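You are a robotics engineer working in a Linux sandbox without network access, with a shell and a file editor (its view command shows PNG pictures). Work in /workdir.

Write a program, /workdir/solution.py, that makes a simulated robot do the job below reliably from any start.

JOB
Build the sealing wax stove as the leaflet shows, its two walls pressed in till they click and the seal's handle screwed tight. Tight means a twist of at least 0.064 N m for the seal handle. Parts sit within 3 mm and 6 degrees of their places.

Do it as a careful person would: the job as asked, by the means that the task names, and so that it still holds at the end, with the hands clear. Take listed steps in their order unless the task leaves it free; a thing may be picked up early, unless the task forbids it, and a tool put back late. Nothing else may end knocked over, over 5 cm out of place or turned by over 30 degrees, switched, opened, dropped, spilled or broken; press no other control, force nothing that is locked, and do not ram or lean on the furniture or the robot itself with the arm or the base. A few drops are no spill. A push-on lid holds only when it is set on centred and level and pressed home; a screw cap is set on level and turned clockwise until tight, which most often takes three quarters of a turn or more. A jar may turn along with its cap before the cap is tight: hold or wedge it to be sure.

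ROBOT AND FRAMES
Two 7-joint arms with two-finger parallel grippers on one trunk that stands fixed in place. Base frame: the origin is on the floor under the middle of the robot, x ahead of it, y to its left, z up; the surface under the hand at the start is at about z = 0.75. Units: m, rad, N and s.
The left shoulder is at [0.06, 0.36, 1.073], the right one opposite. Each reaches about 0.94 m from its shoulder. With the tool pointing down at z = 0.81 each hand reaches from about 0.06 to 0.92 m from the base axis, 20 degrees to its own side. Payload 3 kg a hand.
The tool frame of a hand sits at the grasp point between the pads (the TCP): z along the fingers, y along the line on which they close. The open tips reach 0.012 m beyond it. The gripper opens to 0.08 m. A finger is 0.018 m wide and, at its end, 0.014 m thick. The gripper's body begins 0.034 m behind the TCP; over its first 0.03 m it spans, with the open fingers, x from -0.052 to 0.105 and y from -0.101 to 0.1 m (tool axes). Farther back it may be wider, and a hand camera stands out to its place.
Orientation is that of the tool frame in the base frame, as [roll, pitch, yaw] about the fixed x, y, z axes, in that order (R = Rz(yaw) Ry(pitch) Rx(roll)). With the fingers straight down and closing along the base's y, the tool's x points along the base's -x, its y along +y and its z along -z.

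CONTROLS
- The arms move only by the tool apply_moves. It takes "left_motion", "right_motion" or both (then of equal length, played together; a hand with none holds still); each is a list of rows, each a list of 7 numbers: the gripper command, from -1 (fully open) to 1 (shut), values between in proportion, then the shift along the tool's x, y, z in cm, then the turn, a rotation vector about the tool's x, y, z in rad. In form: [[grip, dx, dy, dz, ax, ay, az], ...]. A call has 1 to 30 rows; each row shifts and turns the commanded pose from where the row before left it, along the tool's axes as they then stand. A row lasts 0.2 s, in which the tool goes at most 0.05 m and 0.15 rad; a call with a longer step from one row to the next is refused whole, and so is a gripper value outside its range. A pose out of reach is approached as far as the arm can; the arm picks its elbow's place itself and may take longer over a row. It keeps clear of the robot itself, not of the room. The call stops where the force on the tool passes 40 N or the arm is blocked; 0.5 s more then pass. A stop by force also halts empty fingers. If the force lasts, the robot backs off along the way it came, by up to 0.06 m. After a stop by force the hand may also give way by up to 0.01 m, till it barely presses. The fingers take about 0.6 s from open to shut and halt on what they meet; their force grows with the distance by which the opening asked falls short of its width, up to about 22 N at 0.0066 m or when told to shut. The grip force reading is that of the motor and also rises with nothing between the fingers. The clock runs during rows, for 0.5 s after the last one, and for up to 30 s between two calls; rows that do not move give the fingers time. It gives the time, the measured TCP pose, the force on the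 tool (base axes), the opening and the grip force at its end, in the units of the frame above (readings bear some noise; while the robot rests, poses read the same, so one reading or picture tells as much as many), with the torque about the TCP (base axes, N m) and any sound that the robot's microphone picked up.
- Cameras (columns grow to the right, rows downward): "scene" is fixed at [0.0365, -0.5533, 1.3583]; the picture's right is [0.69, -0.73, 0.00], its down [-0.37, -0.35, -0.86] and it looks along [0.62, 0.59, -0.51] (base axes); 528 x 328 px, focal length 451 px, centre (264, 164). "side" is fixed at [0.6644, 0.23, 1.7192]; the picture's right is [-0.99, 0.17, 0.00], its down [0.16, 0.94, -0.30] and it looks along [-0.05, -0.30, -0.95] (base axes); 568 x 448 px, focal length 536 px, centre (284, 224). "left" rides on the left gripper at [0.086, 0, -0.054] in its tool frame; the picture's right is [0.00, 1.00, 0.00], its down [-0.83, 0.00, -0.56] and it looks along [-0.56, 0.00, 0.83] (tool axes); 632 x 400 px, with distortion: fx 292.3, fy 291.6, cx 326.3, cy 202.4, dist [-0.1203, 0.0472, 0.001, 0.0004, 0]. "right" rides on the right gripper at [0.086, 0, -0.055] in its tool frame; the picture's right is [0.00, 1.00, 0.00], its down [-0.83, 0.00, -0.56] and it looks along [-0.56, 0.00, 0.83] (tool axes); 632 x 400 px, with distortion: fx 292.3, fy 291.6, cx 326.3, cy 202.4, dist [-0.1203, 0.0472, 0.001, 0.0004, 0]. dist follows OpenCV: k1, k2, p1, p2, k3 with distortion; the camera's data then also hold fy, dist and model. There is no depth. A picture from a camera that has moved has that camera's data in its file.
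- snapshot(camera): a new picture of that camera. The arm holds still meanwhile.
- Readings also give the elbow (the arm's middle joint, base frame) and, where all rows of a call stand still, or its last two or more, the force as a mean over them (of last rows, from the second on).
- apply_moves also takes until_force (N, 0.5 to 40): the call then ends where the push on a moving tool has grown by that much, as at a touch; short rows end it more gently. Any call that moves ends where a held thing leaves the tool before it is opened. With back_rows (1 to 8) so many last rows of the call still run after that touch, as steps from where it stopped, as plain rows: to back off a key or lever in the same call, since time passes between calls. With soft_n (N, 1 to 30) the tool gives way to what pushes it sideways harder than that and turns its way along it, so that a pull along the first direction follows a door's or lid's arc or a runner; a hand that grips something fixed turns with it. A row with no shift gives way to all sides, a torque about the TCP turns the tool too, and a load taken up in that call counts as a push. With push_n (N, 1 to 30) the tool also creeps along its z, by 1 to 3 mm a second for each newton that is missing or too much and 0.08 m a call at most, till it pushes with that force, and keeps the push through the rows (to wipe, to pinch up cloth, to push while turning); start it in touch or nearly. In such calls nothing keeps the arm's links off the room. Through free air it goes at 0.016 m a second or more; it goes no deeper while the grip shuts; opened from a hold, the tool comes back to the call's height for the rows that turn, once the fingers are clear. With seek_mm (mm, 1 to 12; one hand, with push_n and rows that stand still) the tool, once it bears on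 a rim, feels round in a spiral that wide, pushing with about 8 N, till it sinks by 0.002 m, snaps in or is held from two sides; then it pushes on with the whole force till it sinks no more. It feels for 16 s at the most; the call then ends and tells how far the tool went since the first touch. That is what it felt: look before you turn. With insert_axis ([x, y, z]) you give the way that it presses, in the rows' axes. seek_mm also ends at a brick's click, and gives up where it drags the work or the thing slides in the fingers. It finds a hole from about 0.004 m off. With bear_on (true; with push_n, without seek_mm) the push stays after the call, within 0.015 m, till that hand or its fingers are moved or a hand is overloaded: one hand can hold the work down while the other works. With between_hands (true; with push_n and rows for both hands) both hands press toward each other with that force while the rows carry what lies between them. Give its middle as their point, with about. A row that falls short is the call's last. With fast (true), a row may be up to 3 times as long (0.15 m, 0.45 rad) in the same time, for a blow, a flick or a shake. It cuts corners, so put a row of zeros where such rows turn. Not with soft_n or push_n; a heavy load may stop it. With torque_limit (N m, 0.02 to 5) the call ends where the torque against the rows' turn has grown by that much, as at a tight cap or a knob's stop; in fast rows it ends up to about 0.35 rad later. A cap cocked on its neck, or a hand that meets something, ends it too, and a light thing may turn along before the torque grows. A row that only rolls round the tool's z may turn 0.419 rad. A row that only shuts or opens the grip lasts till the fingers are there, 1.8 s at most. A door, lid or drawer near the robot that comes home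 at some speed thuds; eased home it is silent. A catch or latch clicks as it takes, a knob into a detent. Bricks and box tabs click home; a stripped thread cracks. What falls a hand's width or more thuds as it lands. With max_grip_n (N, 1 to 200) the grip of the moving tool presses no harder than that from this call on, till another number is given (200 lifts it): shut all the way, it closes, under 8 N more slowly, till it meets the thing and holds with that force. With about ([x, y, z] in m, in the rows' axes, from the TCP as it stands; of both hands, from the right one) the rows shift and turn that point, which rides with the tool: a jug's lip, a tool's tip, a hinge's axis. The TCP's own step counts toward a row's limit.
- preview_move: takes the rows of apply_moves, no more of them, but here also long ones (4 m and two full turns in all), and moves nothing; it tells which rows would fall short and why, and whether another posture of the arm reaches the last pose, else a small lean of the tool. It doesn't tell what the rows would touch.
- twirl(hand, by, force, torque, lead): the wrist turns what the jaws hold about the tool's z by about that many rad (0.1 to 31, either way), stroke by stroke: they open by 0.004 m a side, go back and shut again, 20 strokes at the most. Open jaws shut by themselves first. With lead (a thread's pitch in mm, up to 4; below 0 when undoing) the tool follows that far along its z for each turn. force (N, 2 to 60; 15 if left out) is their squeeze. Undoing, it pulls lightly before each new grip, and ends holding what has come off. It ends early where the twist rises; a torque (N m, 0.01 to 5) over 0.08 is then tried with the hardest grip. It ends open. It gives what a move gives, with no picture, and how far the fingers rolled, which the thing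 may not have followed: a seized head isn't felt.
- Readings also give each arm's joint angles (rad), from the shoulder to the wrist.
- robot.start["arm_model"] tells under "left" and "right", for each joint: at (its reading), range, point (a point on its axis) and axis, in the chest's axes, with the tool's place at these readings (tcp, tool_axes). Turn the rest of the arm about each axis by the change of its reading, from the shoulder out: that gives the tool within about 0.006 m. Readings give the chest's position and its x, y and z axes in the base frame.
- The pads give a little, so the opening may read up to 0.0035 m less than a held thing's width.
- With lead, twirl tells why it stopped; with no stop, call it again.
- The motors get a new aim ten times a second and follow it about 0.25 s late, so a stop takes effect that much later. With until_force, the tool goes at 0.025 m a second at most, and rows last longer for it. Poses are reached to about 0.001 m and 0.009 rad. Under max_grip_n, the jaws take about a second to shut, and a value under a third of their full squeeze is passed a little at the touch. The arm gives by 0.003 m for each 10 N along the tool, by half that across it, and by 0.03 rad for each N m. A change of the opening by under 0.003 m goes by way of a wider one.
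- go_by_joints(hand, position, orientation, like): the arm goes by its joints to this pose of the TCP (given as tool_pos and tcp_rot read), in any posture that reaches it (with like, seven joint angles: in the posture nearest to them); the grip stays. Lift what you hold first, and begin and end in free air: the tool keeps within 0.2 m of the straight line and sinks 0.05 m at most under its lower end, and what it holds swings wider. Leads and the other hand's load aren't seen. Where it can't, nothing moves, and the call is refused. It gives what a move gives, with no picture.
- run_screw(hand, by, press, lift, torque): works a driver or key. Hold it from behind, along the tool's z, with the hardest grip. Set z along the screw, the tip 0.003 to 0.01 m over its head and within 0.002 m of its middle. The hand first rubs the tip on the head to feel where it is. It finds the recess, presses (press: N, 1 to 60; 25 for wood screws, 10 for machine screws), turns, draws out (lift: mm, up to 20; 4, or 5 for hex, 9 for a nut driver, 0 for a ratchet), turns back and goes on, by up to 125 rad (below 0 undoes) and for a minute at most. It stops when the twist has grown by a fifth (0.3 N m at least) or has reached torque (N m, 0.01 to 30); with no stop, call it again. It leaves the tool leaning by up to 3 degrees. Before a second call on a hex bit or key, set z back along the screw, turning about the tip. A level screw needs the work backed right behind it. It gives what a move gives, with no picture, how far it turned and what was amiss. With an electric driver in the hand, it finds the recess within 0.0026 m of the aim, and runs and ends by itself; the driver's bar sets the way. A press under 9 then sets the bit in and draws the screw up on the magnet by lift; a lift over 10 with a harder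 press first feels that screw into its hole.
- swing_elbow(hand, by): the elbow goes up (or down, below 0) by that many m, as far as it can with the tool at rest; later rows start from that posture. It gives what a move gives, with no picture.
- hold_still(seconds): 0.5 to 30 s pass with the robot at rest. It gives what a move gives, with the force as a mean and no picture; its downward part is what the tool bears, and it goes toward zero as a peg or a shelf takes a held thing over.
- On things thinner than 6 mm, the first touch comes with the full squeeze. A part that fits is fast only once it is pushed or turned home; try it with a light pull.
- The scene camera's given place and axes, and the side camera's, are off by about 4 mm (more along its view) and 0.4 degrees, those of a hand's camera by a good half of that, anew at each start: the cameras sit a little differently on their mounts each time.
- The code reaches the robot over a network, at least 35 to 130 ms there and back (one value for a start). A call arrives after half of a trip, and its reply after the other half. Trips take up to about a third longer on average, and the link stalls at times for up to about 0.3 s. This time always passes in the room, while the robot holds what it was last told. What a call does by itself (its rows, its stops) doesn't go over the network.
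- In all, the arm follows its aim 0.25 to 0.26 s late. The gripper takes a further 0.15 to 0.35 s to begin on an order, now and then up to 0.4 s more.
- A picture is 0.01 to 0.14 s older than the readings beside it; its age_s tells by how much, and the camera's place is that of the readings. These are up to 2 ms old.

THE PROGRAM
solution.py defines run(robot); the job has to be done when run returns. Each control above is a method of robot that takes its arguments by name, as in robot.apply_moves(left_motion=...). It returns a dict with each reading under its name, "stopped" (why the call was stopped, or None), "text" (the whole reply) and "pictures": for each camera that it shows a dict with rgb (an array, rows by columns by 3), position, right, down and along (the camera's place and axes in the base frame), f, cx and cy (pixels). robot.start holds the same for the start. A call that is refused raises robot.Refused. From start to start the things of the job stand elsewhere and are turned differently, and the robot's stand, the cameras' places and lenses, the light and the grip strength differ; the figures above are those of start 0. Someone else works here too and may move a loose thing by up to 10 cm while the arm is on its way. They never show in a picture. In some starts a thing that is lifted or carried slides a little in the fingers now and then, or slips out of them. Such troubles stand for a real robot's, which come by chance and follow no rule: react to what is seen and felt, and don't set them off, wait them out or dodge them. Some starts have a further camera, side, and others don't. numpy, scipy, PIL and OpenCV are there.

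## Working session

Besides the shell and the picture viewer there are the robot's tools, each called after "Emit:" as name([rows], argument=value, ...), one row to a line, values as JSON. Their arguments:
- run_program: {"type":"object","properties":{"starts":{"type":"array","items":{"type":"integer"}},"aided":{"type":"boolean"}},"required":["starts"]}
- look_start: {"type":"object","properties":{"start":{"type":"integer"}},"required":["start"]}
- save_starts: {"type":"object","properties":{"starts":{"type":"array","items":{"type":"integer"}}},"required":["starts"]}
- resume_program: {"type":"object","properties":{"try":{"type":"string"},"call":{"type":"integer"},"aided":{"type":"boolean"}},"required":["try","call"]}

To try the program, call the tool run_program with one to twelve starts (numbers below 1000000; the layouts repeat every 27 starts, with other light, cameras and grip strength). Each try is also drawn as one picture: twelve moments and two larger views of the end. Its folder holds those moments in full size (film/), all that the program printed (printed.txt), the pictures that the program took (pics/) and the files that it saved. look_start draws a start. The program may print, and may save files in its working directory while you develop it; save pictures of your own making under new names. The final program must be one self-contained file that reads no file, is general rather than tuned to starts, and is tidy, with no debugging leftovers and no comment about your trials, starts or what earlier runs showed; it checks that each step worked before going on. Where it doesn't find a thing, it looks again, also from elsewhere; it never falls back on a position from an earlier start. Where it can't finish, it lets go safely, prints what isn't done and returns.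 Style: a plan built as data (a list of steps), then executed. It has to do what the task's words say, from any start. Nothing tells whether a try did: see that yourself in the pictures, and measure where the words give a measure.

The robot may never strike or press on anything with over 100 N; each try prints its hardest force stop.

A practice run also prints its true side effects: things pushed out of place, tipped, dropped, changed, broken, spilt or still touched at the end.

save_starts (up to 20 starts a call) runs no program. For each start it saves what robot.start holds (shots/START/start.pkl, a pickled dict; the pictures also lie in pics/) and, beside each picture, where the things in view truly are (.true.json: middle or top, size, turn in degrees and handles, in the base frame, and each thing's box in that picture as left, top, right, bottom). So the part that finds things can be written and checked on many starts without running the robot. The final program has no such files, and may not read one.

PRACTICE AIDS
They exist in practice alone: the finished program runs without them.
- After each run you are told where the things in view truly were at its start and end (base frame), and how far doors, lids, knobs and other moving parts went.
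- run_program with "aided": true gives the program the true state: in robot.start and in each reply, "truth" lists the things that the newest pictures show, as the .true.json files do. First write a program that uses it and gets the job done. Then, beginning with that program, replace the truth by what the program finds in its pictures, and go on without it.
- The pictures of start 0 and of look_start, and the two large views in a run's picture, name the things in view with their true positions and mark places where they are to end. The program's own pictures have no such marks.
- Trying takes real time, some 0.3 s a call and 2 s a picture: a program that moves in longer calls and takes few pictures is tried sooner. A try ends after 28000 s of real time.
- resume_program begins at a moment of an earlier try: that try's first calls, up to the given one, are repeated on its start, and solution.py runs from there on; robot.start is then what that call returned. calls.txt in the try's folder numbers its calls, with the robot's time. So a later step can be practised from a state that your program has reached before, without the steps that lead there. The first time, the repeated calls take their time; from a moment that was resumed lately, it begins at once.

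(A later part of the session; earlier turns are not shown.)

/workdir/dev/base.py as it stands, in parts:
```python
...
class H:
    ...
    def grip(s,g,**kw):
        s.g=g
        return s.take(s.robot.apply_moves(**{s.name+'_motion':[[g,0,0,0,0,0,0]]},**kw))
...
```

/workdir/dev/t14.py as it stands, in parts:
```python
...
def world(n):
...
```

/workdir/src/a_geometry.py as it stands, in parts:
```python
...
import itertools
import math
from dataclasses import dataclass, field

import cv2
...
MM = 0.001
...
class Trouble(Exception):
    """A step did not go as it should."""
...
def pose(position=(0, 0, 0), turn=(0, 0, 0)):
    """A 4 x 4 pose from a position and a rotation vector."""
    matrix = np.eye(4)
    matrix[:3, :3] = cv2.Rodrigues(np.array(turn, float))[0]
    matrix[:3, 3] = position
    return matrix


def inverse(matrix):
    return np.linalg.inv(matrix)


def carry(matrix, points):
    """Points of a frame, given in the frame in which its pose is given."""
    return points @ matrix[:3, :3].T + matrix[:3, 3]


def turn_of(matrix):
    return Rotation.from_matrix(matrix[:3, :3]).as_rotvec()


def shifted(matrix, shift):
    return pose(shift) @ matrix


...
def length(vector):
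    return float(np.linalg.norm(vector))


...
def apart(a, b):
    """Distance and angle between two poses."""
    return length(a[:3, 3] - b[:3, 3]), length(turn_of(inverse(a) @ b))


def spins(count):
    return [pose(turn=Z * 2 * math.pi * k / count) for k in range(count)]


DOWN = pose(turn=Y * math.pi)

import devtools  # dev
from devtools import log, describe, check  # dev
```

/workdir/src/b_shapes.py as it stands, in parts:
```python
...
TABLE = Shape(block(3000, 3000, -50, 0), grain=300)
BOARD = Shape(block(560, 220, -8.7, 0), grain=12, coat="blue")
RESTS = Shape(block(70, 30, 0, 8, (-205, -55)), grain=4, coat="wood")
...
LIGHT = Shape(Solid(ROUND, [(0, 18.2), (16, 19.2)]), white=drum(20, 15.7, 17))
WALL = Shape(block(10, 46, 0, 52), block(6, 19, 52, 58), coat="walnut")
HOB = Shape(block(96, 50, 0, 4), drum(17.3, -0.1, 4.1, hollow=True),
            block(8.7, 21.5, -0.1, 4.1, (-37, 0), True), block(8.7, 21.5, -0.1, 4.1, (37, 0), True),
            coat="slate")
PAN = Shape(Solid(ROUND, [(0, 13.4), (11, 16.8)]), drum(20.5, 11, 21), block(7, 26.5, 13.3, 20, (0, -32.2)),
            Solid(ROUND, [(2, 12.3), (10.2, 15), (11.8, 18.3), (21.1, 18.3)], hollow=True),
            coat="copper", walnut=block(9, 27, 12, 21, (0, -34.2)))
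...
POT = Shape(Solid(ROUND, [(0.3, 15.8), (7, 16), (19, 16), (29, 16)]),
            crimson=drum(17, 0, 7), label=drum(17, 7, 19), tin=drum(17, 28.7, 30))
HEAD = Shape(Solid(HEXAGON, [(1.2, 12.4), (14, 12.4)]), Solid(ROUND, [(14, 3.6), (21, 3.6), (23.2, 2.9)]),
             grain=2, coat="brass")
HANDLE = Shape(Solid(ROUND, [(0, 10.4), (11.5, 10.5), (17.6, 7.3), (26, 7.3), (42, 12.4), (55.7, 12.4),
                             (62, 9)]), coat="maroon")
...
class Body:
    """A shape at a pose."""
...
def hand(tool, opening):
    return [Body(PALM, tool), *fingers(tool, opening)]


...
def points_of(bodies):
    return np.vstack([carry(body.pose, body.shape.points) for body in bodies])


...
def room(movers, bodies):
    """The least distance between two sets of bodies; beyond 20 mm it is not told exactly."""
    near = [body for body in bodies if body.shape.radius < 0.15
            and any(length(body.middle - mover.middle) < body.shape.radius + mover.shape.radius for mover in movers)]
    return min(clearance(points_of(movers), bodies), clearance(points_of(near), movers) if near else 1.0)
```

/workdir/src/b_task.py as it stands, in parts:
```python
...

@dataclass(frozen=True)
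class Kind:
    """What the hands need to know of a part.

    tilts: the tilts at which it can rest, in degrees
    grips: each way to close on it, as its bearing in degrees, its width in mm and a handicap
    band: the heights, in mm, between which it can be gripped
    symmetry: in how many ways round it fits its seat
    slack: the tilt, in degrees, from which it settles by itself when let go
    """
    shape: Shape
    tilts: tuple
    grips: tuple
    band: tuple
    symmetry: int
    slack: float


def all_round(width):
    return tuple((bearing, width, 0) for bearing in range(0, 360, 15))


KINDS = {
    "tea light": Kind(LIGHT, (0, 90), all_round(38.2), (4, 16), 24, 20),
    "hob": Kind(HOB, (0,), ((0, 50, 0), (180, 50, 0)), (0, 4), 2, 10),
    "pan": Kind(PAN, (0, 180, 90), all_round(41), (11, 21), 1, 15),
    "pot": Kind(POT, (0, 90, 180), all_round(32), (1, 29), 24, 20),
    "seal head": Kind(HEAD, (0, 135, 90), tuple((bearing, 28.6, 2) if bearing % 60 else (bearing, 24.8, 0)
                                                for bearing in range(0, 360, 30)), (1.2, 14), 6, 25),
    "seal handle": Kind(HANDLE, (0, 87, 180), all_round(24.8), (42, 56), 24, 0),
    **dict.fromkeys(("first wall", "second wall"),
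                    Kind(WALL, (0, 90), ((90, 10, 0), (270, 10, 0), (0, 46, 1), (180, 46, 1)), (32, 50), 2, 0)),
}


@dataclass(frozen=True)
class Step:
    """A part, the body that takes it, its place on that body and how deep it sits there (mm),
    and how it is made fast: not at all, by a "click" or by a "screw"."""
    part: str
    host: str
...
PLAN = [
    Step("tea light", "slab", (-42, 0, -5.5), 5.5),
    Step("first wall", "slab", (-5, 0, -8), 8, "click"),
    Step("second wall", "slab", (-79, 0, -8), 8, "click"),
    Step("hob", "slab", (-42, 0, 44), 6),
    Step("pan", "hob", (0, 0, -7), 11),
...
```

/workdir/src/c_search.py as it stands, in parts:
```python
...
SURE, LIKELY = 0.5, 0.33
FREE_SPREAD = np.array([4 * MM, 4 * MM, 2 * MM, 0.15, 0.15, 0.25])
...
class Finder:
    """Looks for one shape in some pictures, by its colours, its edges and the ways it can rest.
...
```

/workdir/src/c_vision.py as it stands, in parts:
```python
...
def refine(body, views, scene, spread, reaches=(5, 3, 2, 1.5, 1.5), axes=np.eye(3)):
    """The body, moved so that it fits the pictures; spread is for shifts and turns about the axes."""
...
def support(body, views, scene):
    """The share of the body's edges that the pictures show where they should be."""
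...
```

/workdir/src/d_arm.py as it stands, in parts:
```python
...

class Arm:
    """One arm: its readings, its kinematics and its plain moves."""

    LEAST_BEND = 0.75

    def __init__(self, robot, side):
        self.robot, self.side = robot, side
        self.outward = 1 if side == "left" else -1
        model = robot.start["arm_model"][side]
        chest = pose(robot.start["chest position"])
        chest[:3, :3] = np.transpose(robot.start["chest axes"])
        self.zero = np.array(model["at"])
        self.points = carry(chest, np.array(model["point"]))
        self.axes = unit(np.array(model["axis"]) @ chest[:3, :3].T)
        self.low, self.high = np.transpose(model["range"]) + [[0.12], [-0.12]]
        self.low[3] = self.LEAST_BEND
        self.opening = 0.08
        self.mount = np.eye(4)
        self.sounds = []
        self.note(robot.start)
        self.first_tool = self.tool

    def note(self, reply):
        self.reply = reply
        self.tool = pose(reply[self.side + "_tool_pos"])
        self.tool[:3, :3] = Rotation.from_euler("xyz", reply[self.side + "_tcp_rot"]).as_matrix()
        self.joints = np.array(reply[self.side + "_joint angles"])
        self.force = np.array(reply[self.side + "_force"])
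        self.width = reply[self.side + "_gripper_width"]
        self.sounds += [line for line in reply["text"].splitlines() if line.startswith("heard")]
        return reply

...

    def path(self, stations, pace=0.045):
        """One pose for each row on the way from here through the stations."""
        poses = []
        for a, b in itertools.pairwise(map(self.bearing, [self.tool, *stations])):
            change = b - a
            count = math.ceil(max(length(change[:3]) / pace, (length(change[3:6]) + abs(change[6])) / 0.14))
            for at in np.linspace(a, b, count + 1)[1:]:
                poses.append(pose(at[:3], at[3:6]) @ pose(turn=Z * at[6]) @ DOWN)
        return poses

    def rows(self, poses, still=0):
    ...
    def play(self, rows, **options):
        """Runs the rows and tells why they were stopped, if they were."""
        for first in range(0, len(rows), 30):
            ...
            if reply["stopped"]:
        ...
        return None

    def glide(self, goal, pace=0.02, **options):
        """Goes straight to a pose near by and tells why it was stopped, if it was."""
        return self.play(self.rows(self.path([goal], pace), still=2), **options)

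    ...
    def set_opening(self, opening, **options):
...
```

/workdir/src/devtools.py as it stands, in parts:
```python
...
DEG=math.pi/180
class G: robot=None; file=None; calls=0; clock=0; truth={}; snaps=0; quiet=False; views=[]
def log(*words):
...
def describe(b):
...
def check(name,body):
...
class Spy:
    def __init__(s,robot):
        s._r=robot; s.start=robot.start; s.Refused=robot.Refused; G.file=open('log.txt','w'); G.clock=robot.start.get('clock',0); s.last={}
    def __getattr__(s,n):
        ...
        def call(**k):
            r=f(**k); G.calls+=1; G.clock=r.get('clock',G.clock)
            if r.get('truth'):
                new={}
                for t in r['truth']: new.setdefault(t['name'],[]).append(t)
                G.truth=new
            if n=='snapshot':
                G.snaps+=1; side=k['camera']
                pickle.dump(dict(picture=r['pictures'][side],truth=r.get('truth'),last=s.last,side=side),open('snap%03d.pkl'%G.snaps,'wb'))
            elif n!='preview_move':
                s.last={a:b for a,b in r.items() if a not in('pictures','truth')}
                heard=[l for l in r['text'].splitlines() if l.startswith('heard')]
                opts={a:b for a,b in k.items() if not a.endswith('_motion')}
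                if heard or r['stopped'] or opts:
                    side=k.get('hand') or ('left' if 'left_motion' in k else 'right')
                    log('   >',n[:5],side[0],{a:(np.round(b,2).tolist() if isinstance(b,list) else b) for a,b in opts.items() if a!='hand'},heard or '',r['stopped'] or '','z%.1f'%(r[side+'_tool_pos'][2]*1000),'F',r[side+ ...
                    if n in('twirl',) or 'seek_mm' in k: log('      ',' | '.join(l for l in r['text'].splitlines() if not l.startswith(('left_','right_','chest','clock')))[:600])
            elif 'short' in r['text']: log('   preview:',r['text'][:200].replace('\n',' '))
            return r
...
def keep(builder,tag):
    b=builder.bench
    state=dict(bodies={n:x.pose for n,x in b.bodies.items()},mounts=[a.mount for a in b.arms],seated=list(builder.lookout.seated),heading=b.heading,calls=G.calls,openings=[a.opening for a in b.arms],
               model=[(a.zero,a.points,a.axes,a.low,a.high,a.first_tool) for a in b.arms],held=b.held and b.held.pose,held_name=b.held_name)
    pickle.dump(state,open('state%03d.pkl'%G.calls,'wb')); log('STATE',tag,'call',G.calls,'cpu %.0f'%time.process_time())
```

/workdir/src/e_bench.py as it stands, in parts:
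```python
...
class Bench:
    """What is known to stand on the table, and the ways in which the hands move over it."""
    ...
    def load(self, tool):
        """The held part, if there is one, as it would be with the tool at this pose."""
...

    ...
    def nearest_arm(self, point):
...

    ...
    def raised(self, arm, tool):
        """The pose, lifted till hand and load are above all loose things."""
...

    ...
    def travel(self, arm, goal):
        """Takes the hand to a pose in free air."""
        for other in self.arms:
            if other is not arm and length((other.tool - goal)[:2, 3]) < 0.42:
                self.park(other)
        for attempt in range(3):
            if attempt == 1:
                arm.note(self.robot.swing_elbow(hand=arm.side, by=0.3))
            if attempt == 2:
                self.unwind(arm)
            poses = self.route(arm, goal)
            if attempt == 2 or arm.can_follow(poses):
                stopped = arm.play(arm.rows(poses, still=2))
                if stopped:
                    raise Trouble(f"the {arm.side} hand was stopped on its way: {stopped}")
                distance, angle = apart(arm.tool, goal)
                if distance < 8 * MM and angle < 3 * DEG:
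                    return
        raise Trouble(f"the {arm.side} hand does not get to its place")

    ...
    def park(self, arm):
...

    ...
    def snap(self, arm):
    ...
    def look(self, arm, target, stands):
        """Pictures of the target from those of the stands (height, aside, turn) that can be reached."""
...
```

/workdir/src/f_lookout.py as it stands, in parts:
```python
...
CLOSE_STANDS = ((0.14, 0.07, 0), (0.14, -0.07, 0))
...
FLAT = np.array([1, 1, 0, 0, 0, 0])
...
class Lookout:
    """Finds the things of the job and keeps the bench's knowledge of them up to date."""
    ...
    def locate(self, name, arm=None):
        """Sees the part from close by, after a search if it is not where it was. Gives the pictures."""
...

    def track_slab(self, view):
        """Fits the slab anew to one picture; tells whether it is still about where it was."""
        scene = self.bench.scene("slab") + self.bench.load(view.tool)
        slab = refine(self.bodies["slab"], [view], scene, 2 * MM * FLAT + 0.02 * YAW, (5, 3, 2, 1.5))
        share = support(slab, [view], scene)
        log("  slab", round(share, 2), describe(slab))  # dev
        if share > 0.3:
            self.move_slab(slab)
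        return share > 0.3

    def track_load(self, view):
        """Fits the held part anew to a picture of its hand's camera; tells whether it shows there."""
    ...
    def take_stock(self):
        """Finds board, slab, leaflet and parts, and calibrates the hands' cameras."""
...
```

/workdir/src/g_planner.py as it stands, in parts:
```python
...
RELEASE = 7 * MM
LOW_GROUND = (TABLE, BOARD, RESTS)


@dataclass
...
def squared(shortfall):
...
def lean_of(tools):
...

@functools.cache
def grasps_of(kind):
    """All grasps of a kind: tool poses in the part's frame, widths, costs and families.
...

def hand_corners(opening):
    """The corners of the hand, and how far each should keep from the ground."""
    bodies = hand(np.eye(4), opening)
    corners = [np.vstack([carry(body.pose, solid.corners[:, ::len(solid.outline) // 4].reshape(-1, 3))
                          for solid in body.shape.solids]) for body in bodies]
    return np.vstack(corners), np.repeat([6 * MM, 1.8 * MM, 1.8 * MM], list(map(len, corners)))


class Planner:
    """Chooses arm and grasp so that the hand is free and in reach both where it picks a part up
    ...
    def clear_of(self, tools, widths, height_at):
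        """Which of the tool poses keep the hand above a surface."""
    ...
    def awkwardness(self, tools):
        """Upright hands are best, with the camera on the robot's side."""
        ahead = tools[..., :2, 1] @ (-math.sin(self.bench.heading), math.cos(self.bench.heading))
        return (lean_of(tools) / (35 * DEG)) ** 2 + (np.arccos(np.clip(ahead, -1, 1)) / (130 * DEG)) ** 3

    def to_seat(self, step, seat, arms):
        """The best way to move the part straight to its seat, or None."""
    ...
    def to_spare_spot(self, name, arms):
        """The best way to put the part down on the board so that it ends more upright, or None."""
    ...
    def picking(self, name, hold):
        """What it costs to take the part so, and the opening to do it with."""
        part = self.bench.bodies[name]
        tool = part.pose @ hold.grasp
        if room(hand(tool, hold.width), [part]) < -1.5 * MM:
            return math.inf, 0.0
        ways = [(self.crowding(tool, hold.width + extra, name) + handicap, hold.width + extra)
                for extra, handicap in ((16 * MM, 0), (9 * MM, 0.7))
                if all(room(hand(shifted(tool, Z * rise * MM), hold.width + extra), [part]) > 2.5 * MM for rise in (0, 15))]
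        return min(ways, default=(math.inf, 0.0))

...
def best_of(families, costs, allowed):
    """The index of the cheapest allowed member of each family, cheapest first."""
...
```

```bash
cd /workdir; cat dev/t14.py; cat dev/fake.py; cat dev/lib.py; ls runs
```

```text
from lib import *
from g_planner import *
from fake import Fake
import devtools; devtools.G.quiet=True
N={'tea light':'tea light','hob plate':'hob','melting pan':'pan','wax bead pot':'pot','six-sided seal head':'seal head','seal handle':'seal handle'}
def world(n):
    R=Fake(n); B=Bench(R); K=Lookout(B); T=R.start['truth']; one=lambda k:[t for t in T if t['name']==k]
    b=one('blue project board')[0]; K.set_board(pose((*b['centre'][:2],BOARD_TOP),Z*b['yaw']*DEG)); BP=B.bodies['board'].pose
    t=one('stone slab')[0]; B.bodies['slab']=Body(SLAB,pose((*t['centre'][:2],SLAB_TOP),Z*t['yaw']*DEG))
    lf=one('wax stove leaflet')[0]; B.bodies['leaflet']=Body(LEAFLET,pose((*lf['centre'][:2],TABLE_TOP),Z*lf['yaw']*DEG)@pose((0,-0.0965,0),-X*25*DEG))
    for nm,p in zip(('first wall','second wall'),RACKS[WALL]): B.bodies[nm]=Body(WALL,BP@pose(np.array(p)*MM))
    for k,nm in N.items():
        t=one(k)[0]; sh=KINDS[nm].shape; loc=carry(inverse(BP),np.array(t['centre'])); ax=BP[:3,0] if loc[1]<-0.095 else BP[:3,1]
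        if t['tilt']>60: P=pose(t['centre'],ax*t['tilt']*DEG)@pose(turn=Z*b['yaw']*DEG)
        else: P=pose(t['centre'],ax*t['tilt']*DEG)@pose(turn=Z*t['yaw']*DEG)
        B.bodies[nm]=Body(sh,P@pose(-sh.middle))
    return B,K
def show(h,B,name):
    a=B.bodies[name].pose@h.grasp; b=h.target@h.grasp; yw=lambda T:((h.arm.bearing(T)[6]-B.heading)/DEG)
    return f"{h.arm.side[0]} c{h.cost:.1f} {lean_of(a)/DEG:.0f}>{lean_of(b)/DEG:.0f} y{yw(a):.0f}>{yw(b):.0f}"
if __name__=='__main__':
  for n in map(int,sys.argv[1:]):
    B,K=world(n); P=Planner(B); o=f'{n:2d}'; t0=time.time()
    for st in PLAN:
        seat=B.bodies[st.host].pose@pose(np.array(st.place)*MM); o+=' |'+st.part.split()[-1][:4]+' '
        for k in range(4):
            h=P.to_seat(st,seat,B.arms)
            if h: o+=show(h,B,st.part); break
            h=P.to_spare_spot(st.part,B.arms)
            if not h: o+='FAIL'; break
            b=Body(KINDS[st.part].shape,h.target); o+='ASIDE '+show(h,B,st.part)+f' T{b.tilt/DEG:.0f}; '
            if b.tilt<40*DEG: b=b.levelled()
            else: b=Body(b.shape,nudged(b.pose,0,unit(np.cross(Z,b.pose[:3,2]))*(math.pi/2-b.tilt)))
            B.bodies[st.part]=Body(b.shape,shifted(b.pose,Z*(BOARD_TOP-points_of([b])[:,2].min())))
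        B.bodies[st.part]=Body(KINDS[st.part].shape,seat)
    print(o,'%.0fs'%(time.time()-t0),flush=True)
"""kinematic stand-in for the robot, for dry runs"""
from lib import *
from d_arm import *
from truth import things
import os
class Fake:
    class Refused(Exception): pass
    def __init__(s,n):
        s.start=pickle.load(open(f'/workdir/shots/{n}/start.pkl','rb')); d=os.getcwd(); os.chdir('/workdir'); s.start['truth']=things(n); os.chdir(d)
        s.r={k:v for k,v in s.start.items() if k!='pictures'}; s.r['text']=''; s.calls=0
    def apply_moves(s,**k):
        s.calls+=1
        for side in('left','right'):
            rows=k.get(side+'_motion')
            if rows is None: continue
            assert 1<=len(rows)<=30
            T=pose(s.r[side+'_tool_pos']); T[:3,:3]=Rotation.from_euler('xyz',s.r[side+'_tcp_rot']).as_matrix()
            for r in rows:
                assert length(r[1:4])<=5 and length(r[4:])<=0.15 and -1<=r[0]<=1,r
                T=T@pose(np.array(r[1:4])/100,r[4:])
            s.r=dict(s.r); s.r[side+'_tool_pos']=T[:3,3]; s.r[side+'_tcp_rot']=Rotation.from_matrix(T[:3,:3]).as_euler('xyz'); s.r['clock']+=0.2*len(rows)+0.6
            s.r[side+'_gripper_width']=0.04*(1-rows[-1][0])
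        return s.r
    def preview_move(s,**k): return {'text':'every row is in reach'}
    def snapshot(s,camera): return {'pictures':s.start['pictures']}
import sys, pickle, json, glob, time, types
sys.path.insert(0,'/workdir/src'); sys.path.insert(0,'/workdir')
from f_lookout import *
np.set_printoptions(precision=2,suppress=True,linewidth=170)
FIX={'left':pose(np.array([-0.06,1.27,0.37])/1e3,np.array([-1.38,4.16,-7.62])/1e3),'right':pose(np.array([.19,3.43,4.65])/1e3,np.array([4.94,6.23,-8.31])/1e3)}
def old(run,names):
    out=[]
    for n in names:
        r=pickle.load(open(f'/workdir/runs/{run}/{n}.pkl','rb')); side,p=list(r['pictures'].items())[0]
        T=np.eye(4); T[:3,3],T[:3,:3]=r['tool']
        arm=types.SimpleNamespace(tool=T,width=r['last'][side+'_gripper_width'] if 'last' in r else 0.08,mount=FIX[side],side=side)
        out.append(View(p,arm))
    return out
def draw(v,bodies,scene=(),size=310,span=None,gamma=0.7,dots=True):
    b=bodies[0]; c=v.project(b.middle); d=length(v.camera[:3,3]-b.middle); s=(span or 2.3*b.shape.radius)/d*v.focal[0]
    M=np.array([[s/size,0,c[0]-s/2],[0,s/size,c[1]-s/2]])
    im=cv2.warpAffine(v.rgb,M,(size,size),flags=cv2.INTER_CUBIC|cv2.WARP_INVERSE_MAP)
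    im=(255*(im/255.)**gamma).astype(np.uint8)
    for b,col in zip(bodies,[(0,255,0),(255,0,255),(255,255,0),(0,255,255)]*5):
        if not dots: break
        for q in (v.project(carry(b.pose,v.outline(b,list(scene))[:,0]))-M[:,2])*size/s:
            cv2.circle(im,(int(round(q[0])),int(round(q[1]))),1,col,-1)
    return im
def save(ims,cols=6,f='/tmp/a.png'):
    h=max(i.shape[0] for i in ims); w=max(i.shape[1] for i in ims); rows=(len(ims)+cols-1)//cols
    W=np.zeros((h*rows,w*min(cols,len(ims)),3),np.uint8)
    for k,i in enumerate(ims): W[h*(k//cols):h*(k//cols)+i.shape[0],w*(k%cols):w*(k%cols)+i.shape[1]]=i
    cv2.imwrite(f,W[...,::-1])
def label(im,t,y=14):
    cv2.putText(im,t,(3,y),0,0.45,(0,0,0),3); cv2.putText(im,t,(3,y),0,0.45,(255,255,0),1); return im
def desc(P):
    return '(%.1f %.1f %.1f) tilt %.1f yaw %.1f'%(*(P[:3,3]*1000),angle_between(P[:3,2],Z)/DEG,math.atan2(P[1,0],P[0,0])/DEG)
003_start7
004_start7
005_start25
006_start25
007_start25
008_start25
009_start25
010_start0
010_start1
010_start10
010_start11
010_start14
010_start18
010_start20
010_start22
010_start23
010_start3
010_start8
010_start9
```

View /workdir/start0/pics/000_side.png

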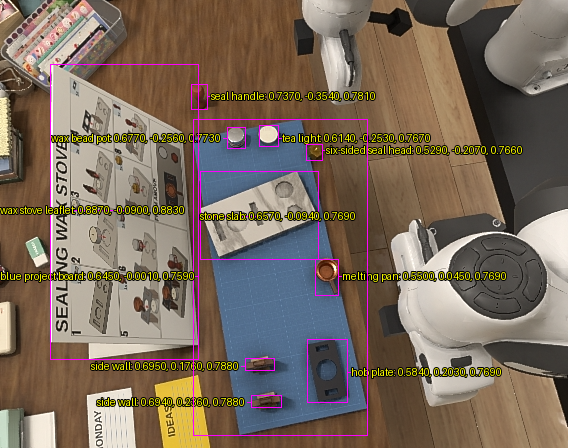

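```bash
cd /workdir/dev; cat > t15.py <<'E'
from t14 import *
B,K=world(9); P=Planner(B)
for st in PLAN[:6]:
    B.bodies[st.part]=Body(KINDS[st.part].shape,B.bodies[st.host].pose@pose(np.array(st.place)*MM))
st=PLAN[6]; seat=B.bodies['slab'].pose@pose(np.array(st.place)*MM)
kind=KINDS[st.part]
grasps,widths,costs,fams=grasps_of(kind)
clear=P.clear_of(grasps,widths,lambda p:st.depth*MM)
print(len(grasps),clear.sum())
for k in best_of(fams,costs,clear):
    if lean_of(grasps[k])<12*DEG or 1:
        T=seat@grasps[k]; h=hand(T,widths[k]+RELEASE)
        gaps={n:room(h,[b])*1000 for n,b in B.bodies.items() if n in('pot','hob','pan','first wall','leaflet')}
        if min(gaps.values())>0 or lean_of(grasps[k])<0.01: print(int(fams[k]),'z%.1f'%(grasps[k][2,3]*1000),'c%.2f'%costs[k],{n:round(g,1) for n,g in gaps.items() if g<15})
E
python t15.py | head -70
```

```text
26376 72
0 z20.6 c0.83 {'first wall': 9.0, 'hob': 11.0, 'pan': 1.5, 'pot': -0.4}
60000 z20.6 c0.83 {'first wall': -1.4, 'hob': 0.5, 'pan': -9.5}
120000 z20.6 c0.83 {'first wall': 4.6, 'hob': 0.6, 'pan': 3.5}
180000 z20.6 c0.83 {'first wall': 11.0, 'hob': 12.5, 'pot': -0.4}
240000 z20.6 c0.83 {'first wall': -1.4, 'hob': 0.5, 'pan': -9.5}
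300000 z20.6 c0.83 {'first wall': 4.6, 'hob': 0.6, 'pan': 3.5}
30000 z20.6 c2.83 {'first wall': 4.6, 'hob': 0.6, 'pan': 13.6, 'pot': -0.4}
90000 z20.6 c2.83 {'first wall': -1.4, 'hob': 0.5, 'pan': -9.5}
210000 z20.6 c2.83 {'first wall': 4.6, 'hob': 0.6, 'pot': -0.4}
150000 z20.6 c2.83 {'first wall': 10.6, 'hob': 12.5, 'pot': -0.4}
270000 z20.6 c2.83 {'first wall': -1.4, 'hob': 0.5, 'pan': -9.5}
330000 z20.6 c2.83 {'first wall': 9.0, 'hob': 11.0, 'pan': 1.5, 'pot': -0.4}
```

```bash
cd /workdir/src; python - <<'E'
import re
s=open('b_task.py').read()
a=s.index('@dataclass(frozen=True)\nclass Kind'); b=s.index('@dataclass(frozen=True)\nclass Step')
s=s[:a]+'''@dataclass(frozen=True)
class Grip:
    """A way to close on a part: its width there and the heights between which it is that wide (mm),
    the step between the bearings at which it works and the first of them (degrees), and a handicap."""
    width: float
    low: float
    high: float
    every: int = 15
    first: int = 0
    handicap: float = 0


@dataclass(frozen=True)
class Kind:
    """What the hands need to know of a part.

    tilts: the tilts at which it can rest, in degrees
    symmetry: in how many ways round it fits its seat
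    slack: the tilt, in degrees, from which it settles by itself when let go
    """
    shape: Shape
    tilts: tuple
    symmetry: int
    slack: float
    grips: tuple


SIDE_WALL = Kind(WALL, (0, 90), 2, 0, (Grip(10, 32, 50, 180, 90), Grip(46, 32, 50, 180, 0, 1)))
KINDS = {
    "tea light": Kind(LIGHT, (0, 90), 24, 20, (Grip(38.2, 4, 16),)),
    "first wall": SIDE_WALL,
    "second wall": SIDE_WALL,
    "hob": Kind(HOB, (0,), 2, 10, (Grip(50, 0, 4, 180),)),
    "pan": Kind(PAN, (0, 180, 90), 1, 15, (Grip(41, 11, 21),)),
    "pot": Kind(POT, (0, 90, 180), 24, 20, (Grip(32, 1, 29),)),
    "seal head": Kind(HEAD, (0, 135, 90), 6, 25,
                      (Grip(24.8, 1.2, 14, 60), Grip(7.2, 15, 22, 30, 0, 1), Grip(28.6, 1.2, 14, 60, 30, 2))),
    "seal handle": Kind(HANDLE, (0, 87, 180), 24, 0, (Grip(24.8, 42, 56),)),
}


'''+s[b:]
open('b_task.py','w').write(s)

s=open('g_planner.py').read()
a=s.index('@functools.cache\ndef grasps_of'); b=s.index('def hand_corners')
s=s[:a]+'''def grasps_by(grip):
    """All grasps by one grip: tool poses in the part's frame, widths, costs and families.
    Those of one family differ only in where the pads touch the part."""
    band, height = np.linspace(grip.low, grip.high, 24)[:, None] * Z * MM, grip.high - grip.low
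    grasps, costs, pitches = [], [], []
    for pitch, x, z in itertools.product(range(-180, 180, 10), (-4, 0, 4), np.arange(-21, 8, 1.0)):
        grasp = pose(band.mean(0), Y * pitch * DEG) @ DOWN @ pose((x * MM, 0, z * MM))
        on_pad = carry(inverse(grasp), band) / MM
        on_pad = on_pad[(abs(on_pad[:, 0]) < 8) & (on_pad[:, 2] > -8) & (on_pad[:, 2] < 11.5)]
        bite = len(on_pad) / len(band) * height / min(height, 9)
        if bite > 0.45 and (grip.width > 8 or carry(grasp, np.array([[9, 0, 12], [-9, 0, 12]]) * MM)[:, 2].min() > grip.low * MM):
            grasps.append(grasp)
            costs.append(grip.handicap + 3 * squared(1 - bite) + (on_pad[:, 0].mean() / 10) ** 2
                         + ((on_pad[:, 2].mean() - 3) / 14) ** 2)
            pitches.append(pitch)
    bearings = np.arange(grip.first, 360, grip.every)
    turned = np.array([pose(turn=Z * bearing * DEG) for bearing in bearings])[:, None] @ np.array(grasps)
    return (turned.reshape(-1, 4, 4), np.full(turned.size // 16, grip.width * MM), np.tile(costs, len(bearings)),
            np.add.outer(bearings * 1e3 + grip.width * 1e7, pitches).ravel())


@functools.cache
def grasps_of(kind):
    return [np.concatenate(column) for column in zip(*map(grasps_by, kind.grips))]


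'''+s[b:]
s=s.replace("return (lean_of(tools) / (35 * DEG)) ** 2 + (np","lean = lean_of(tools) / (40 * DEG)\n        return lean + lean ** 2 + (np")
s=s.replace("if all(room(hand(shifted(tool, Z * rise * MM), hold.width + extra), [part]) > 2.5 * MM for rise in (0, 15))]","if all(room(hand(shifted(tool, Z * rise * MM), hold.width + extra), [part]) > MM for rise in (0, 15))]")
open('g_planner.py','w').write(s)
E
cd ../dev; python - <<'E'
s=open('t14.py').read()
s=s.replace("lf=one('wax stove leaflet')[0]; B.bodies","lf=(one('wax stove leaflet') or [dict(centre=carry(BP,np.array([0,0.24,0])),yaw=b['yaw'])])[0]; B.bodies")
s=s.replace("y{yw(a):.0f}>{yw(b):.0f}\"","y{yw(a):.0f}>{yw(b):.0f} w{h.width*1000:.0f}\"")
open('t14.py','w').write(s)
E
(python t14.py 0 1 3 8 > /tmp/o1 2>&1 &  python t14.py 9 10 18 23 > /tmp/o2 2>&1; wait); cat /tmp/o1 /tmp/o2
```

```text
 0 |ligh r c0.5 0>0 y5>-4 w38 |wall l c0.4 0>0 y-0>-79 w10 |wall l c2.6 10>10 y-90>11 w46 |hob r c1.4 0>0 y90>11 w50 |pan r c1.2 0>0 y-21>-19 w41 |pot r c0.0 0>0 y2>-4 w32 |head l c4.8 19>10 y4>-19 w7 |hand r c0.0 0>0 y6>-4 w25 8s
 1 |ligh l c1.7 4>20 y-7>2 w38 |wall l c0.6 10>10 y0>2 w10 |wall l c0.6 10>10 y-0>2 w10 |hob r c2.5 0>0 y90>92 w50 |pan l c2.8 10>10 y28>-118 w41 |pot l c2.7 20>20 y-72>47 w32 |head r c4.0 10>10 y17>32 w7 |hand l c0.9 10>10 y1>2 w25 12s
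 3 |ligh r c0.9 0>0 y44>34 w38 |wall l c0.4 0>0 y-0>4 w10 |wall l c0.7 10>10 y-0>4 w10 |hob l c1.4 10>10 y-90>-86 w50 |pan r c4.1 17>10 y-37>-116 w41 |pot l c1.6 3>20 y-6>-11 w32 |head r c4.2 20>20 y-11>34 w7 |hand r c0.3 0>0 y11>4 w25 5s
 8 |ligh r c1.0 10>10 y5>-7 w38 |wall l c0.5 0>0 y-0>-82 w10 |wall l c0.6 0>0 y0>-82 w10 |hob r c1.1 0>0 y90>8 w50 |pan r c1.6 10>10 y-41>-22 w41 |pot ASIDE l c10.0 34>50 y-4>60 w32 T10; r c0.3 0>0 y-45>-7 w32 |head ASIDE l c14.9 15>20 y-0>-60 w29 T100; ASIDE r c9.0 50>20 y120>-30 w29 T20; r c3.1 10>10 y60>-52 w7 |hand r c0.6 10>10 y0>-7 w25 10s
 9 |ligh l c0.7 0>0 y2>-5 w38 |wall r c0.1 0>0 y-0>-5 w10 |wall l c0.1 0>0 y-0>-5 w10 |hob r c0.8 0>0 y90>85 w50 |pan r c2.0 0>0 y80>40 w41 |pot r c1.5 4>20 y81>-20 w32 |head r c4.0 10>10 y15>85 w7 |hand r c0.6 0>0 y-3>-5 w25 10s
10 |ligh r c1.5 19>0 y4>-6 w38 |wall l c0.2 0>0 y-0>-6 w10 |wall l c0.0 0>0 y-0>-6 w10 |hob l c1.6 10>10 y-90>-96 w50 |pan r c2.5 10>10 y-42>114 w41 |pot ASIDE r c6.2 30>40 y90>-60 w32 T20; r c0.9 10>10 y15>-51 w32 |head l c3.0 0>0 y78>54 w7 |hand r c0.6 10>10 y-4>-6 w25 7s
18 |ligh r c0.2 0>0 y-6>-0 w38 |wall l c0.5 0>0 y-0>-0 w10 |wall l c0.0 0>0 y-0>-0 w10 |hob l c0.7 0>0 y-90>-90 w50 |pan l c6.6 7>30 y7>-150 w41 |pot ASIDE r c5.1 30>50 y90>-60 w32 T10; r c0.5 0>0 y15>75 w32 |head r c2.3 0>0 y-28>-60 w7 |hand r c0.0 0>0 y5>-0 w25 4s
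23 |ligh l c0.4 0>0 y5>-0 w38 |wall l c0.0 0>0 y-0>0 w10 |wall l c0.0 0>0 y0>-0 w10 |hob l c1.3 0>0 y-90>-90 w50 |pan r c5.4 23>0 y16>-60 w41 |pot l c0.3 0>0 y5>75 w32 |head l c2.3 0>0 y14>-60 w7 |hand r c5.3 47>40 y-90>-30 w25 4s
```

```bash
cd /workdir/src; python - <<'E'
s=open('b_task.py').read()
s=s.replace('''    the step between the bearings at which it works and the first of them (degrees), and a handicap."""''','''    the step between the bearings at which it works and the first of them (degrees), a handicap,
    and the height of a shoulder that the finger tips must stay above (mm)."""''')
s=s.replace("    handicap: float = 0\n","    handicap: float = 0\n    shoulder: float = -math.inf\n")
s=s.replace("Grip(7.2, 15, 22, 30, 0, 1)","Grip(7.2, 15, 22, 30, 0, 1, 15.3)")
open('b_task.py','w').write(s)
s=open('g_planner.py').read()
s=s.replace("if bite > 0.45 and (grip.width > 8 or carry(grasp, np.array([[9, 0, 12], [-9, 0, 12]]) * MM)[:, 2].min() > grip.low * MM):","if bite > 0.45 and carry(grasp, TIPS)[:, 2].min() > grip.shoulder * MM:")
s=s.replace("LOW_GROUND = (TABLE, BOARD, RESTS)\n","LOW_GROUND = (TABLE, BOARD, RESTS)\nTIPS = np.array([(9, 0, 12), (-9, 0, 12)]) * MM\n")
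open('g_planner.py','w').write(s)

s=open('d_arm.py').read()
s=s.replace('''        self.sounds = []
''','')
s=s.replace('''        self.sounds += [line for line in reply["text"].splitlines() if line.startswith("heard")]
''','')
s=s.replace('''    def path(self, stations, pace=0.045):
        """One pose for each row on the way from here through the stations."""
''','''    def path(self, stations, pace=0.045):
        """One pose for each row on the way from here through the stations, with a halt at each."""
''')
s=s.replace('''                poses.append(pose(at[:3], at[3:6]) @ pose(turn=Z * at[6]) @ DOWN)
''','''                poses.append(pose(at[:3], at[3:6]) @ pose(turn=Z * at[6]) @ DOWN)
            poses += poses[-1:] * (length(change) > 5 * MM)
''')
s=s.replace("return self.play(self.rows(self.path([goal], pace), still=2), **options)","return self.play(self.rows(self.path([goal], pace), still=1), **options)")
s=s.replace('''class Arm:
''','''class Listener:
    """Passes calls on to the robot and keeps the sounds that their replies tell of."""

    def __init__(self, robot):
        self.robot, self.start, self.sounds = robot, robot.start, []

    def __getattr__(self, control):
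        def call(**arguments):
            reply = getattr(self.robot, control)(**arguments)
            for line in reply["text"].splitlines():
                if line.startswith("heard"):
                    self.sounds += re.findall(r"[a-z]+", line)[1:]
            return reply
        return call


class Arm:
''')
open('d_arm.py','w').write(s)
s=open('a_geometry.py').read()
s=s.replace("import math\n","import math\nimport re\n")
open('a_geometry.py','w').write(s)
s=open('e_bench.py').read()
s=s.replace("stopped = arm.play(arm.rows(poses, still=2))","stopped = arm.play(arm.rows(poses, still=1))")
open('e_bench.py','w').write(s)

s=open('f_lookout.py').read()
s=s.replace('''    def track_slab(self, view):''','''    def still_there(self, name, view):
        """Tells whether the picture shows the part where it was last seen."""
        body, scene = self.bodies[name], self.bench.scene(name)
        seen = refine(body, [view], scene, 2 * MM * FLAT, (4, 3, 2))
        merit = Finder(body.shape, [view], scene).merit(seen)
        log("  still there", name, round(merit, 2), ((seen.middle - body.middle) * 1000).round(1))  # dev
        return merit > 0.7 * LIKELY and length(seen.middle - body.middle) < 2.5 * MM

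    def track_slab(self, view):''')
open('f_lookout.py','w').write(s)
E
cat > h_builder.py <<'E'
from g_planner import *  # dev


# ---------------------------------------------------------------------------- building

ATTEMPTS = 7
SQUEEZE = 15
TIGHT = 0.064


class Builder:
    """Carries out the steps of the plan and checks each of them."""

    def __init__(self, robot):
        self.robot = Listener(robot)
        self.bench = Bench(self.robot)
        self.bodies = self.bench.bodies
        self.lookout, self.planner = Lookout(self.bench), Planner(self.bench)
        self.arm = self.bench.arms[0]

    def seat_of(self, step):
        return self.bodies[step.host].pose @ pose(np.array(step.place) * MM)

    def nearest_seat(self, step, body):
        """Of the ways in which the part fits its seat, the one that is nearest to this body."""
        seats = self.seat_of(step) @ np.array(spins(KINDS[step.part].symmetry))
        return min(seats, key=lambda seat: apart(seat, body.pose)[1])

    def plan_hold(self, step, arms):
        hold = self.planner.to_seat(step, self.seat_of(step), arms)
        return (hold, True) if hold else (self.planner.to_spare_spot(step.part, arms), False)

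    def prepare(self, step):
        """Sees the part with the hand that is to take it. Gives the hold, and whether it ends in the seat."""
        if step.part not in self.bodies:
            self.lookout.locate(step.part)
        hold, direct = self.plan_hold(step, self.bench.arms)
        for _ in range(2):
            arm = hold.arm if hold else self.bench.nearest_arm(self.bodies[step.part].middle)
            self.lookout.locate(step.part, arm)
            hold, direct = self.plan_hold(step, self.bench.arms)
            own, own_direct = self.plan_hold(step, [arm]) if hold and hold.arm is not arm else (hold, direct)
            if own and own_direct == direct and own.cost < hold.cost + 2:
                return own, direct
        if not hold:
            raise Trouble(f"no hand can get at the {step.part}")
        return hold, direct

    def pick(self, name, hold):
        arm, body = hold.arm, self.bodies[name]
        self.arm, arm.opening, tool = arm, hold.opening, body.pose @ hold.grasp
        log("PICK", name, arm.side, "cost %.1f" % hold.cost, describe(tool), "w", hold.width, describe(hold.target @ hold.grasp))  # dev
        tips = carry(tool, TIPS)[:, 2].min()
        above = shifted(tool, Z * (points_of([body])[:, 2].max() - tips + 10 * MM))
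        self.bench.travel(arm, shifted(above, Z * 15 * MM))
        arm.glide(above)
        if not self.lookout.still_there(name, self.bench.snap(arm)):
            raise Trouble(f"the {name} is no longer where it was")
        if arm.glide(tool, 4 * MM, until_force=4) and apart(arm.tool, tool)[0] > 2 * MM:
            raise Trouble(f"the fingers met something on their way down to the {name}")
        arm.set_opening(0, max_grip_n=SQUEEZE)
        if not -4.5 * MM < arm.width - hold.width < 2.5 * MM:
            raise Trouble(f"the fingers did not close on the {name} as they should")
        self.bench.held = Body(body.shape, shifted(inverse(hold.grasp), (inverse(arm.tool) @ tool)[:3, 3] * (1, 0, 1)))
        self.bench.held_name = name
        del self.bodies[name]
        stopped = arm.glide(shifted(arm.tool, Z * 0.02), 5 * MM)
        if stopped or arm.width < hold.width - 4.5 * MM:
            raise Trouble(f"the {name} did not come up with the hand: {stopped}")

    def tool_for(self, target, rise=0.0):
        """The tool's pose that has the held part at the target, or so far above it."""
        return shifted(target, Z * rise) @ inverse(self.bench.held.pose)

    def height_over(self, target):
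        return (self.bench.load(self.arm.tool)[0].middle - Body(self.bench.held.shape, target).middle)[2]

    def sight(self):
        """Takes a picture and notes from it how the part sits in the fingers and where the slab is."""
        view = self.bench.snap(self.arm)
        if not self.lookout.track_load(view):
            raise Trouble(f"the {self.bench.held_name} does not show between the fingers")
        return self.lookout.track_slab(view), view

    def line_up(self, step, target):
        """Brings the held part to just above its seat, wherever that now is. Gives the target."""
        on_slab = inverse(self.bodies["slab"].pose) @ target
        self.bench.travel(self.arm, self.bench.raised(self.arm, self.tool_for(target, (step.depth + 20) * MM)))
        for rise in (10, 3):
            if not self.sight()[0]:
                raise Trouble("the slab is no longer where it was")
            target = self.bodies["slab"].pose @ on_slab
            if self.arm.glide(self.tool_for(target, (step.depth + rise) * MM), 0.01):
                raise Trouble(f"the {step.part} met something above its seat")
        return target

    def push_down(self, force, **options):
        rows, down = self.arm.rows([], still=3), -self.arm.tool[2, :3]
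        return self.arm.play(rows, push_n=force, insert_axis=down.tolist(), **options)

    def insert(self, step, target):
        """Feels the held part into its seat."""
        arm = self.arm
        arm.glide(self.tool_for(target, (step.depth + 1.5) * MM), 2 * MM)
        log("  over rim", describe(self.bench.load(arm.tool)[0]), "target", describe(target))  # dev
        arm.glide(self.tool_for(target, -1.5 * MM), MM, until_force=2.5)
        log("  height %.1f" % (self.height_over(target) * 1000))  # dev
        if step.fastening == "click":
            self.robot.sounds.clear()
            self.push_down(12, seek_mm=3)
            if self.robot.sounds[-1:] != ["snap"]:
                raise Trouble(f"the {step.part} did not click")
        elif step.fastening == "screw":
            self.screw(step, target)
        elif self.height_over(target) > 2 * MM:
            self.push_down(6, seek_mm=3)
            log("  height %.1f" % (self.height_over(target) * 1000))  # dev
            if self.height_over(target) > 2.5 * MM:
                raise Trouble(f"the {step.part} does not go into its seat")

    def screw(self, step, target):
        devtools.keep(self, "screw")  # dev
        for _ in range(3):
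            reply = self.arm.note(self.robot.twirl(hand=self.arm.side, by=12, force=SQUEEZE, torque=0.08, lead=1.0))
            if reply["stopped"]:
                break

    def let_go(self):
        """Opens the fingers a little and takes them straight up."""
        arm, held = self.arm, self.bench.load(self.arm.tool)
        arm.set_opening(arm.width + RELEASE + 1.5 * MM)
        if held:
            self.bodies[self.bench.held_name] = held[0]
        self.bench.held = self.bench.held_name = None
        arm.glide(shifted(arm.tool, Z * 0.03), 8 * MM)

    def verify(self, step):
        """Sees from two sides that the part sits in its seat."""
        seat = Body(KINDS[step.part].shape, self.nearest_seat(step, self.bodies[step.part]))
        self.bodies[step.part] = seat
        views = self.bench.look(self.arm, seat.middle, CLOSE_STANDS)
        scene = self.bench.scene(step.part)
        seen = refine(seat, views, scene, FREE_SPREAD * 0.5, (4, 3, 2, 1.5))
        share, (distance, angle) = support(seen, views, scene), apart(seen.centred, seat.centred)
        log("VERIFY", step.part, "share %.2f" % share, ((seen.middle - seat.middle) * 1000).round(1), (turn_of(inverse(seat.pose) @ seen.pose) / DEG).round(1))  # dev
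        check(step.part, seat)  # dev
        if share < 0.25 or distance > 2.5 * MM or angle > 5 * DEG:
            raise Trouble(f"the {step.part} is not seen in its seat")

    def put_aside(self, target):
        """Sets the held part down on the board."""
        self.bench.travel(self.arm, self.tool_for(target, 25 * MM))
        self.arm.glide(self.tool_for(target, 6 * MM))
        self.arm.glide(self.tool_for(target, -4 * MM), MM, until_force=2.5)
        self.let_go()

    def recover(self):
        """Gets the hand free after trouble."""
        self.let_go()

    def carry_out(self, step):
        for _ in range(ATTEMPTS):
            devtools.keep(self, step.part)  # dev
            try:
                hold, direct = self.prepare(step)
                self.pick(step.part, hold)
                if not direct:
                    self.put_aside(hold.target)
                    continue
                self.insert(step, self.line_up(step, hold.target))
                self.let_go()
                self.verify(step)
                self.lookout.seated.append(step.part)
                return
            except Trouble as trouble:
                print(f"{step.part}: {trouble}")
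                log("TROUBLE", trouble)  # dev
                if devtools.G.stop: raise  # dev
                self.recover()
        raise Trouble(f"the {step.part} could not be fitted")


def run(robot):
    robot = devtools.Spy(robot)  # dev
    builder = Builder(robot)
    try:
        if not devtools.restore(builder, globals()):  # dev
            builder.lookout.take_stock()
        for step in PLAN:
            if step.part in builder.lookout.seated: continue  # dev
            builder.carry_out(step)
    except Trouble as trouble:
        left = [step.part for step in PLAN if step.part not in builder.lookout.seated]
        print(f"Stopped, because {trouble}. Not done: {', '.join(left)}.")
    for arm in builder.bench.arms:
        builder.bench.park(arm)
E
cat >> devtools.py <<'E'
import json
CONF=json.load(open('/workdir/dev/conf.json')) if os.path.exists('/workdir/dev/conf.json') else {}
G.stop=CONF.get('stop',False)
def prime(robot):
    """on a resumed try, fill robot.start with what Arm needs"""
    if 'arm_model' in robot.start and not CONF.get('resume'): return
    first=pickle.load(open('/workdir/shots/0/start.pkl','rb'))
    robot.start=dict(robot.start); robot.start.setdefault('arm_model',first['arm_model'])
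    for k in('chest position','chest axes'): robot.start.setdefault(k,first[k])
def restore(builder,g):
    if not CONF.get('resume'): return False
    st=pickle.load(open('/workdir/runs/%s/state%03d.pkl'%tuple(CONF['resume']),'rb')); b=builder.bench
    shapes=dict(table='TABLE',board='BOARD',rests='RESTS',rails='RAILS',slab='SLAB',leaflet='LEAFLET')
    shape=lambda n:g[shapes[n]] if n in shapes else g['KINDS'][n].shape
    for n,p in st['bodies'].items(): b.bodies[n]=g['Body'](shape(n),p)
    for a,m,o,k in zip(b.arms,st['mounts'],st['openings'],st['model']):
        a.mount,a.opening=m,o; a.zero,a.points,a.axes,a.low,a.high,a.first_tool=k
    builder.lookout.seated[:]=st['seated']; b.heading=st['heading']; G.calls=st['calls']; builder.arm=b.arms[st.get('arm',0)]
    if st['held'] is not None: b.held,b.held_name=g['Body'](shape(st['held_name']),st['held']),st['held_name']
    if CONF.get('hook'): exec(open(CONF['hook']).read(),dict(g,builder=builder,B=builder,bench=b,arm=builder.arm,robot=builder.robot))
    return True
E
python - <<'E'
s=open('devtools.py').read()
s=s.replace("s._r=robot; s.start=robot.start;","s._r=robot; s.start=robot.start; prime(s);")
s=s.replace("held_name=b.held_name)","held_name=b.held_name,arm=b.arms.index(builder.arm))")
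s=s.replace("""                pickle.dump(dict(picture=""","""                if 'heard' in r['text']: log('   snapshot',[l for l in r['text'].splitlines() if l.startswith('heard')])
                pickle.dump(dict(picture=""")
open('devtools.py','w').write(s)
E
cat > ../build.py <<'E'
"""python build.py dev  -> solution.py that imports the modules;  python build.py final -> self-contained file"""
import sys, glob, re, json
mode=sys.argv[1]
if mode=='dev':
    conf=dict(stop='stop' in sys.argv)
    for a in sys.argv[2:]:
        if a.startswith('resume='): t,c=a[7:].split(':'); conf['resume']=[t,int(c)]
        if a.startswith('hook='): conf['hook']='/workdir/'+a[5:]
    json.dump(conf,open('/workdir/dev/conf.json','w'))
parts=[]
for f in sorted(glob.glob('/workdir/src/[a-z]_*.py')):
    out=[]; dedent=None
    for line in open(f).read().split('\n'):
        if re.match(r'from [a-z]_\w+ import \*',line): continue
        if mode=='final':
            indent=len(line)-len(line.lstrip())
            if dedent is not None and line.strip() and indent<=dedent: dedent=None
            if line.endswith('# dev'):
                if line.rstrip()[:-5].rstrip().endswith(':'): dedent=indent
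                continue
            if dedent is not None and line.strip(): line=line[4:]
        out.append(line)
    parts.append('\n'.join(out).strip('\n'))
text='\n\n\n'.join(parts)+'\n'
if mode=='dev': text=text.replace('import devtools  # dev','import sys; sys.path.insert(0,"/workdir/src"); import devtools  # dev')
open(sys.argv[2] if mode=='final' and len(sys.argv)>2 else '/workdir/solution.py','w').write(text)
print(mode,len(text.split('\n')),'lines')
E
cd ..; python build.py final /tmp/f.py; python -c "import ast;ast.parse(open('/tmp/f.py').read())"; python build.py dev stop; python -c "import solution"; head -20 runs/008_start25/calls.txt; grep -h "" runs/009_start25/calls.txt | sed -n '1,3p;$p'
```

```text
final 1631 lines
dev 1660 lines
1 2.3 s apply_moves
2 4.1 s apply_moves
3 5.8 s apply_moves
4 6.0 s snapshot
5 7.9 s apply_moves
6 8.1 s snapshot
7 9.8 s apply_moves
8 10.0 s snapshot
9 12.5 s apply_moves
10 12.7 s snapshot
11 14.6 s apply_moves
12 16.2 s apply_moves
13 17.5 s apply_moves
14 17.6 s snapshot
15 19.7 s apply_moves
16 19.8 s snapshot
17 21.1 s apply_moves
18 23.4 s apply_moves
19 23.6 s snapshot
20 26.5 s apply_moves
1 2.3 s apply_moves
2 4.1 s apply_moves
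3 5.8 s apply_moves
111 138.8 s snapshot
```

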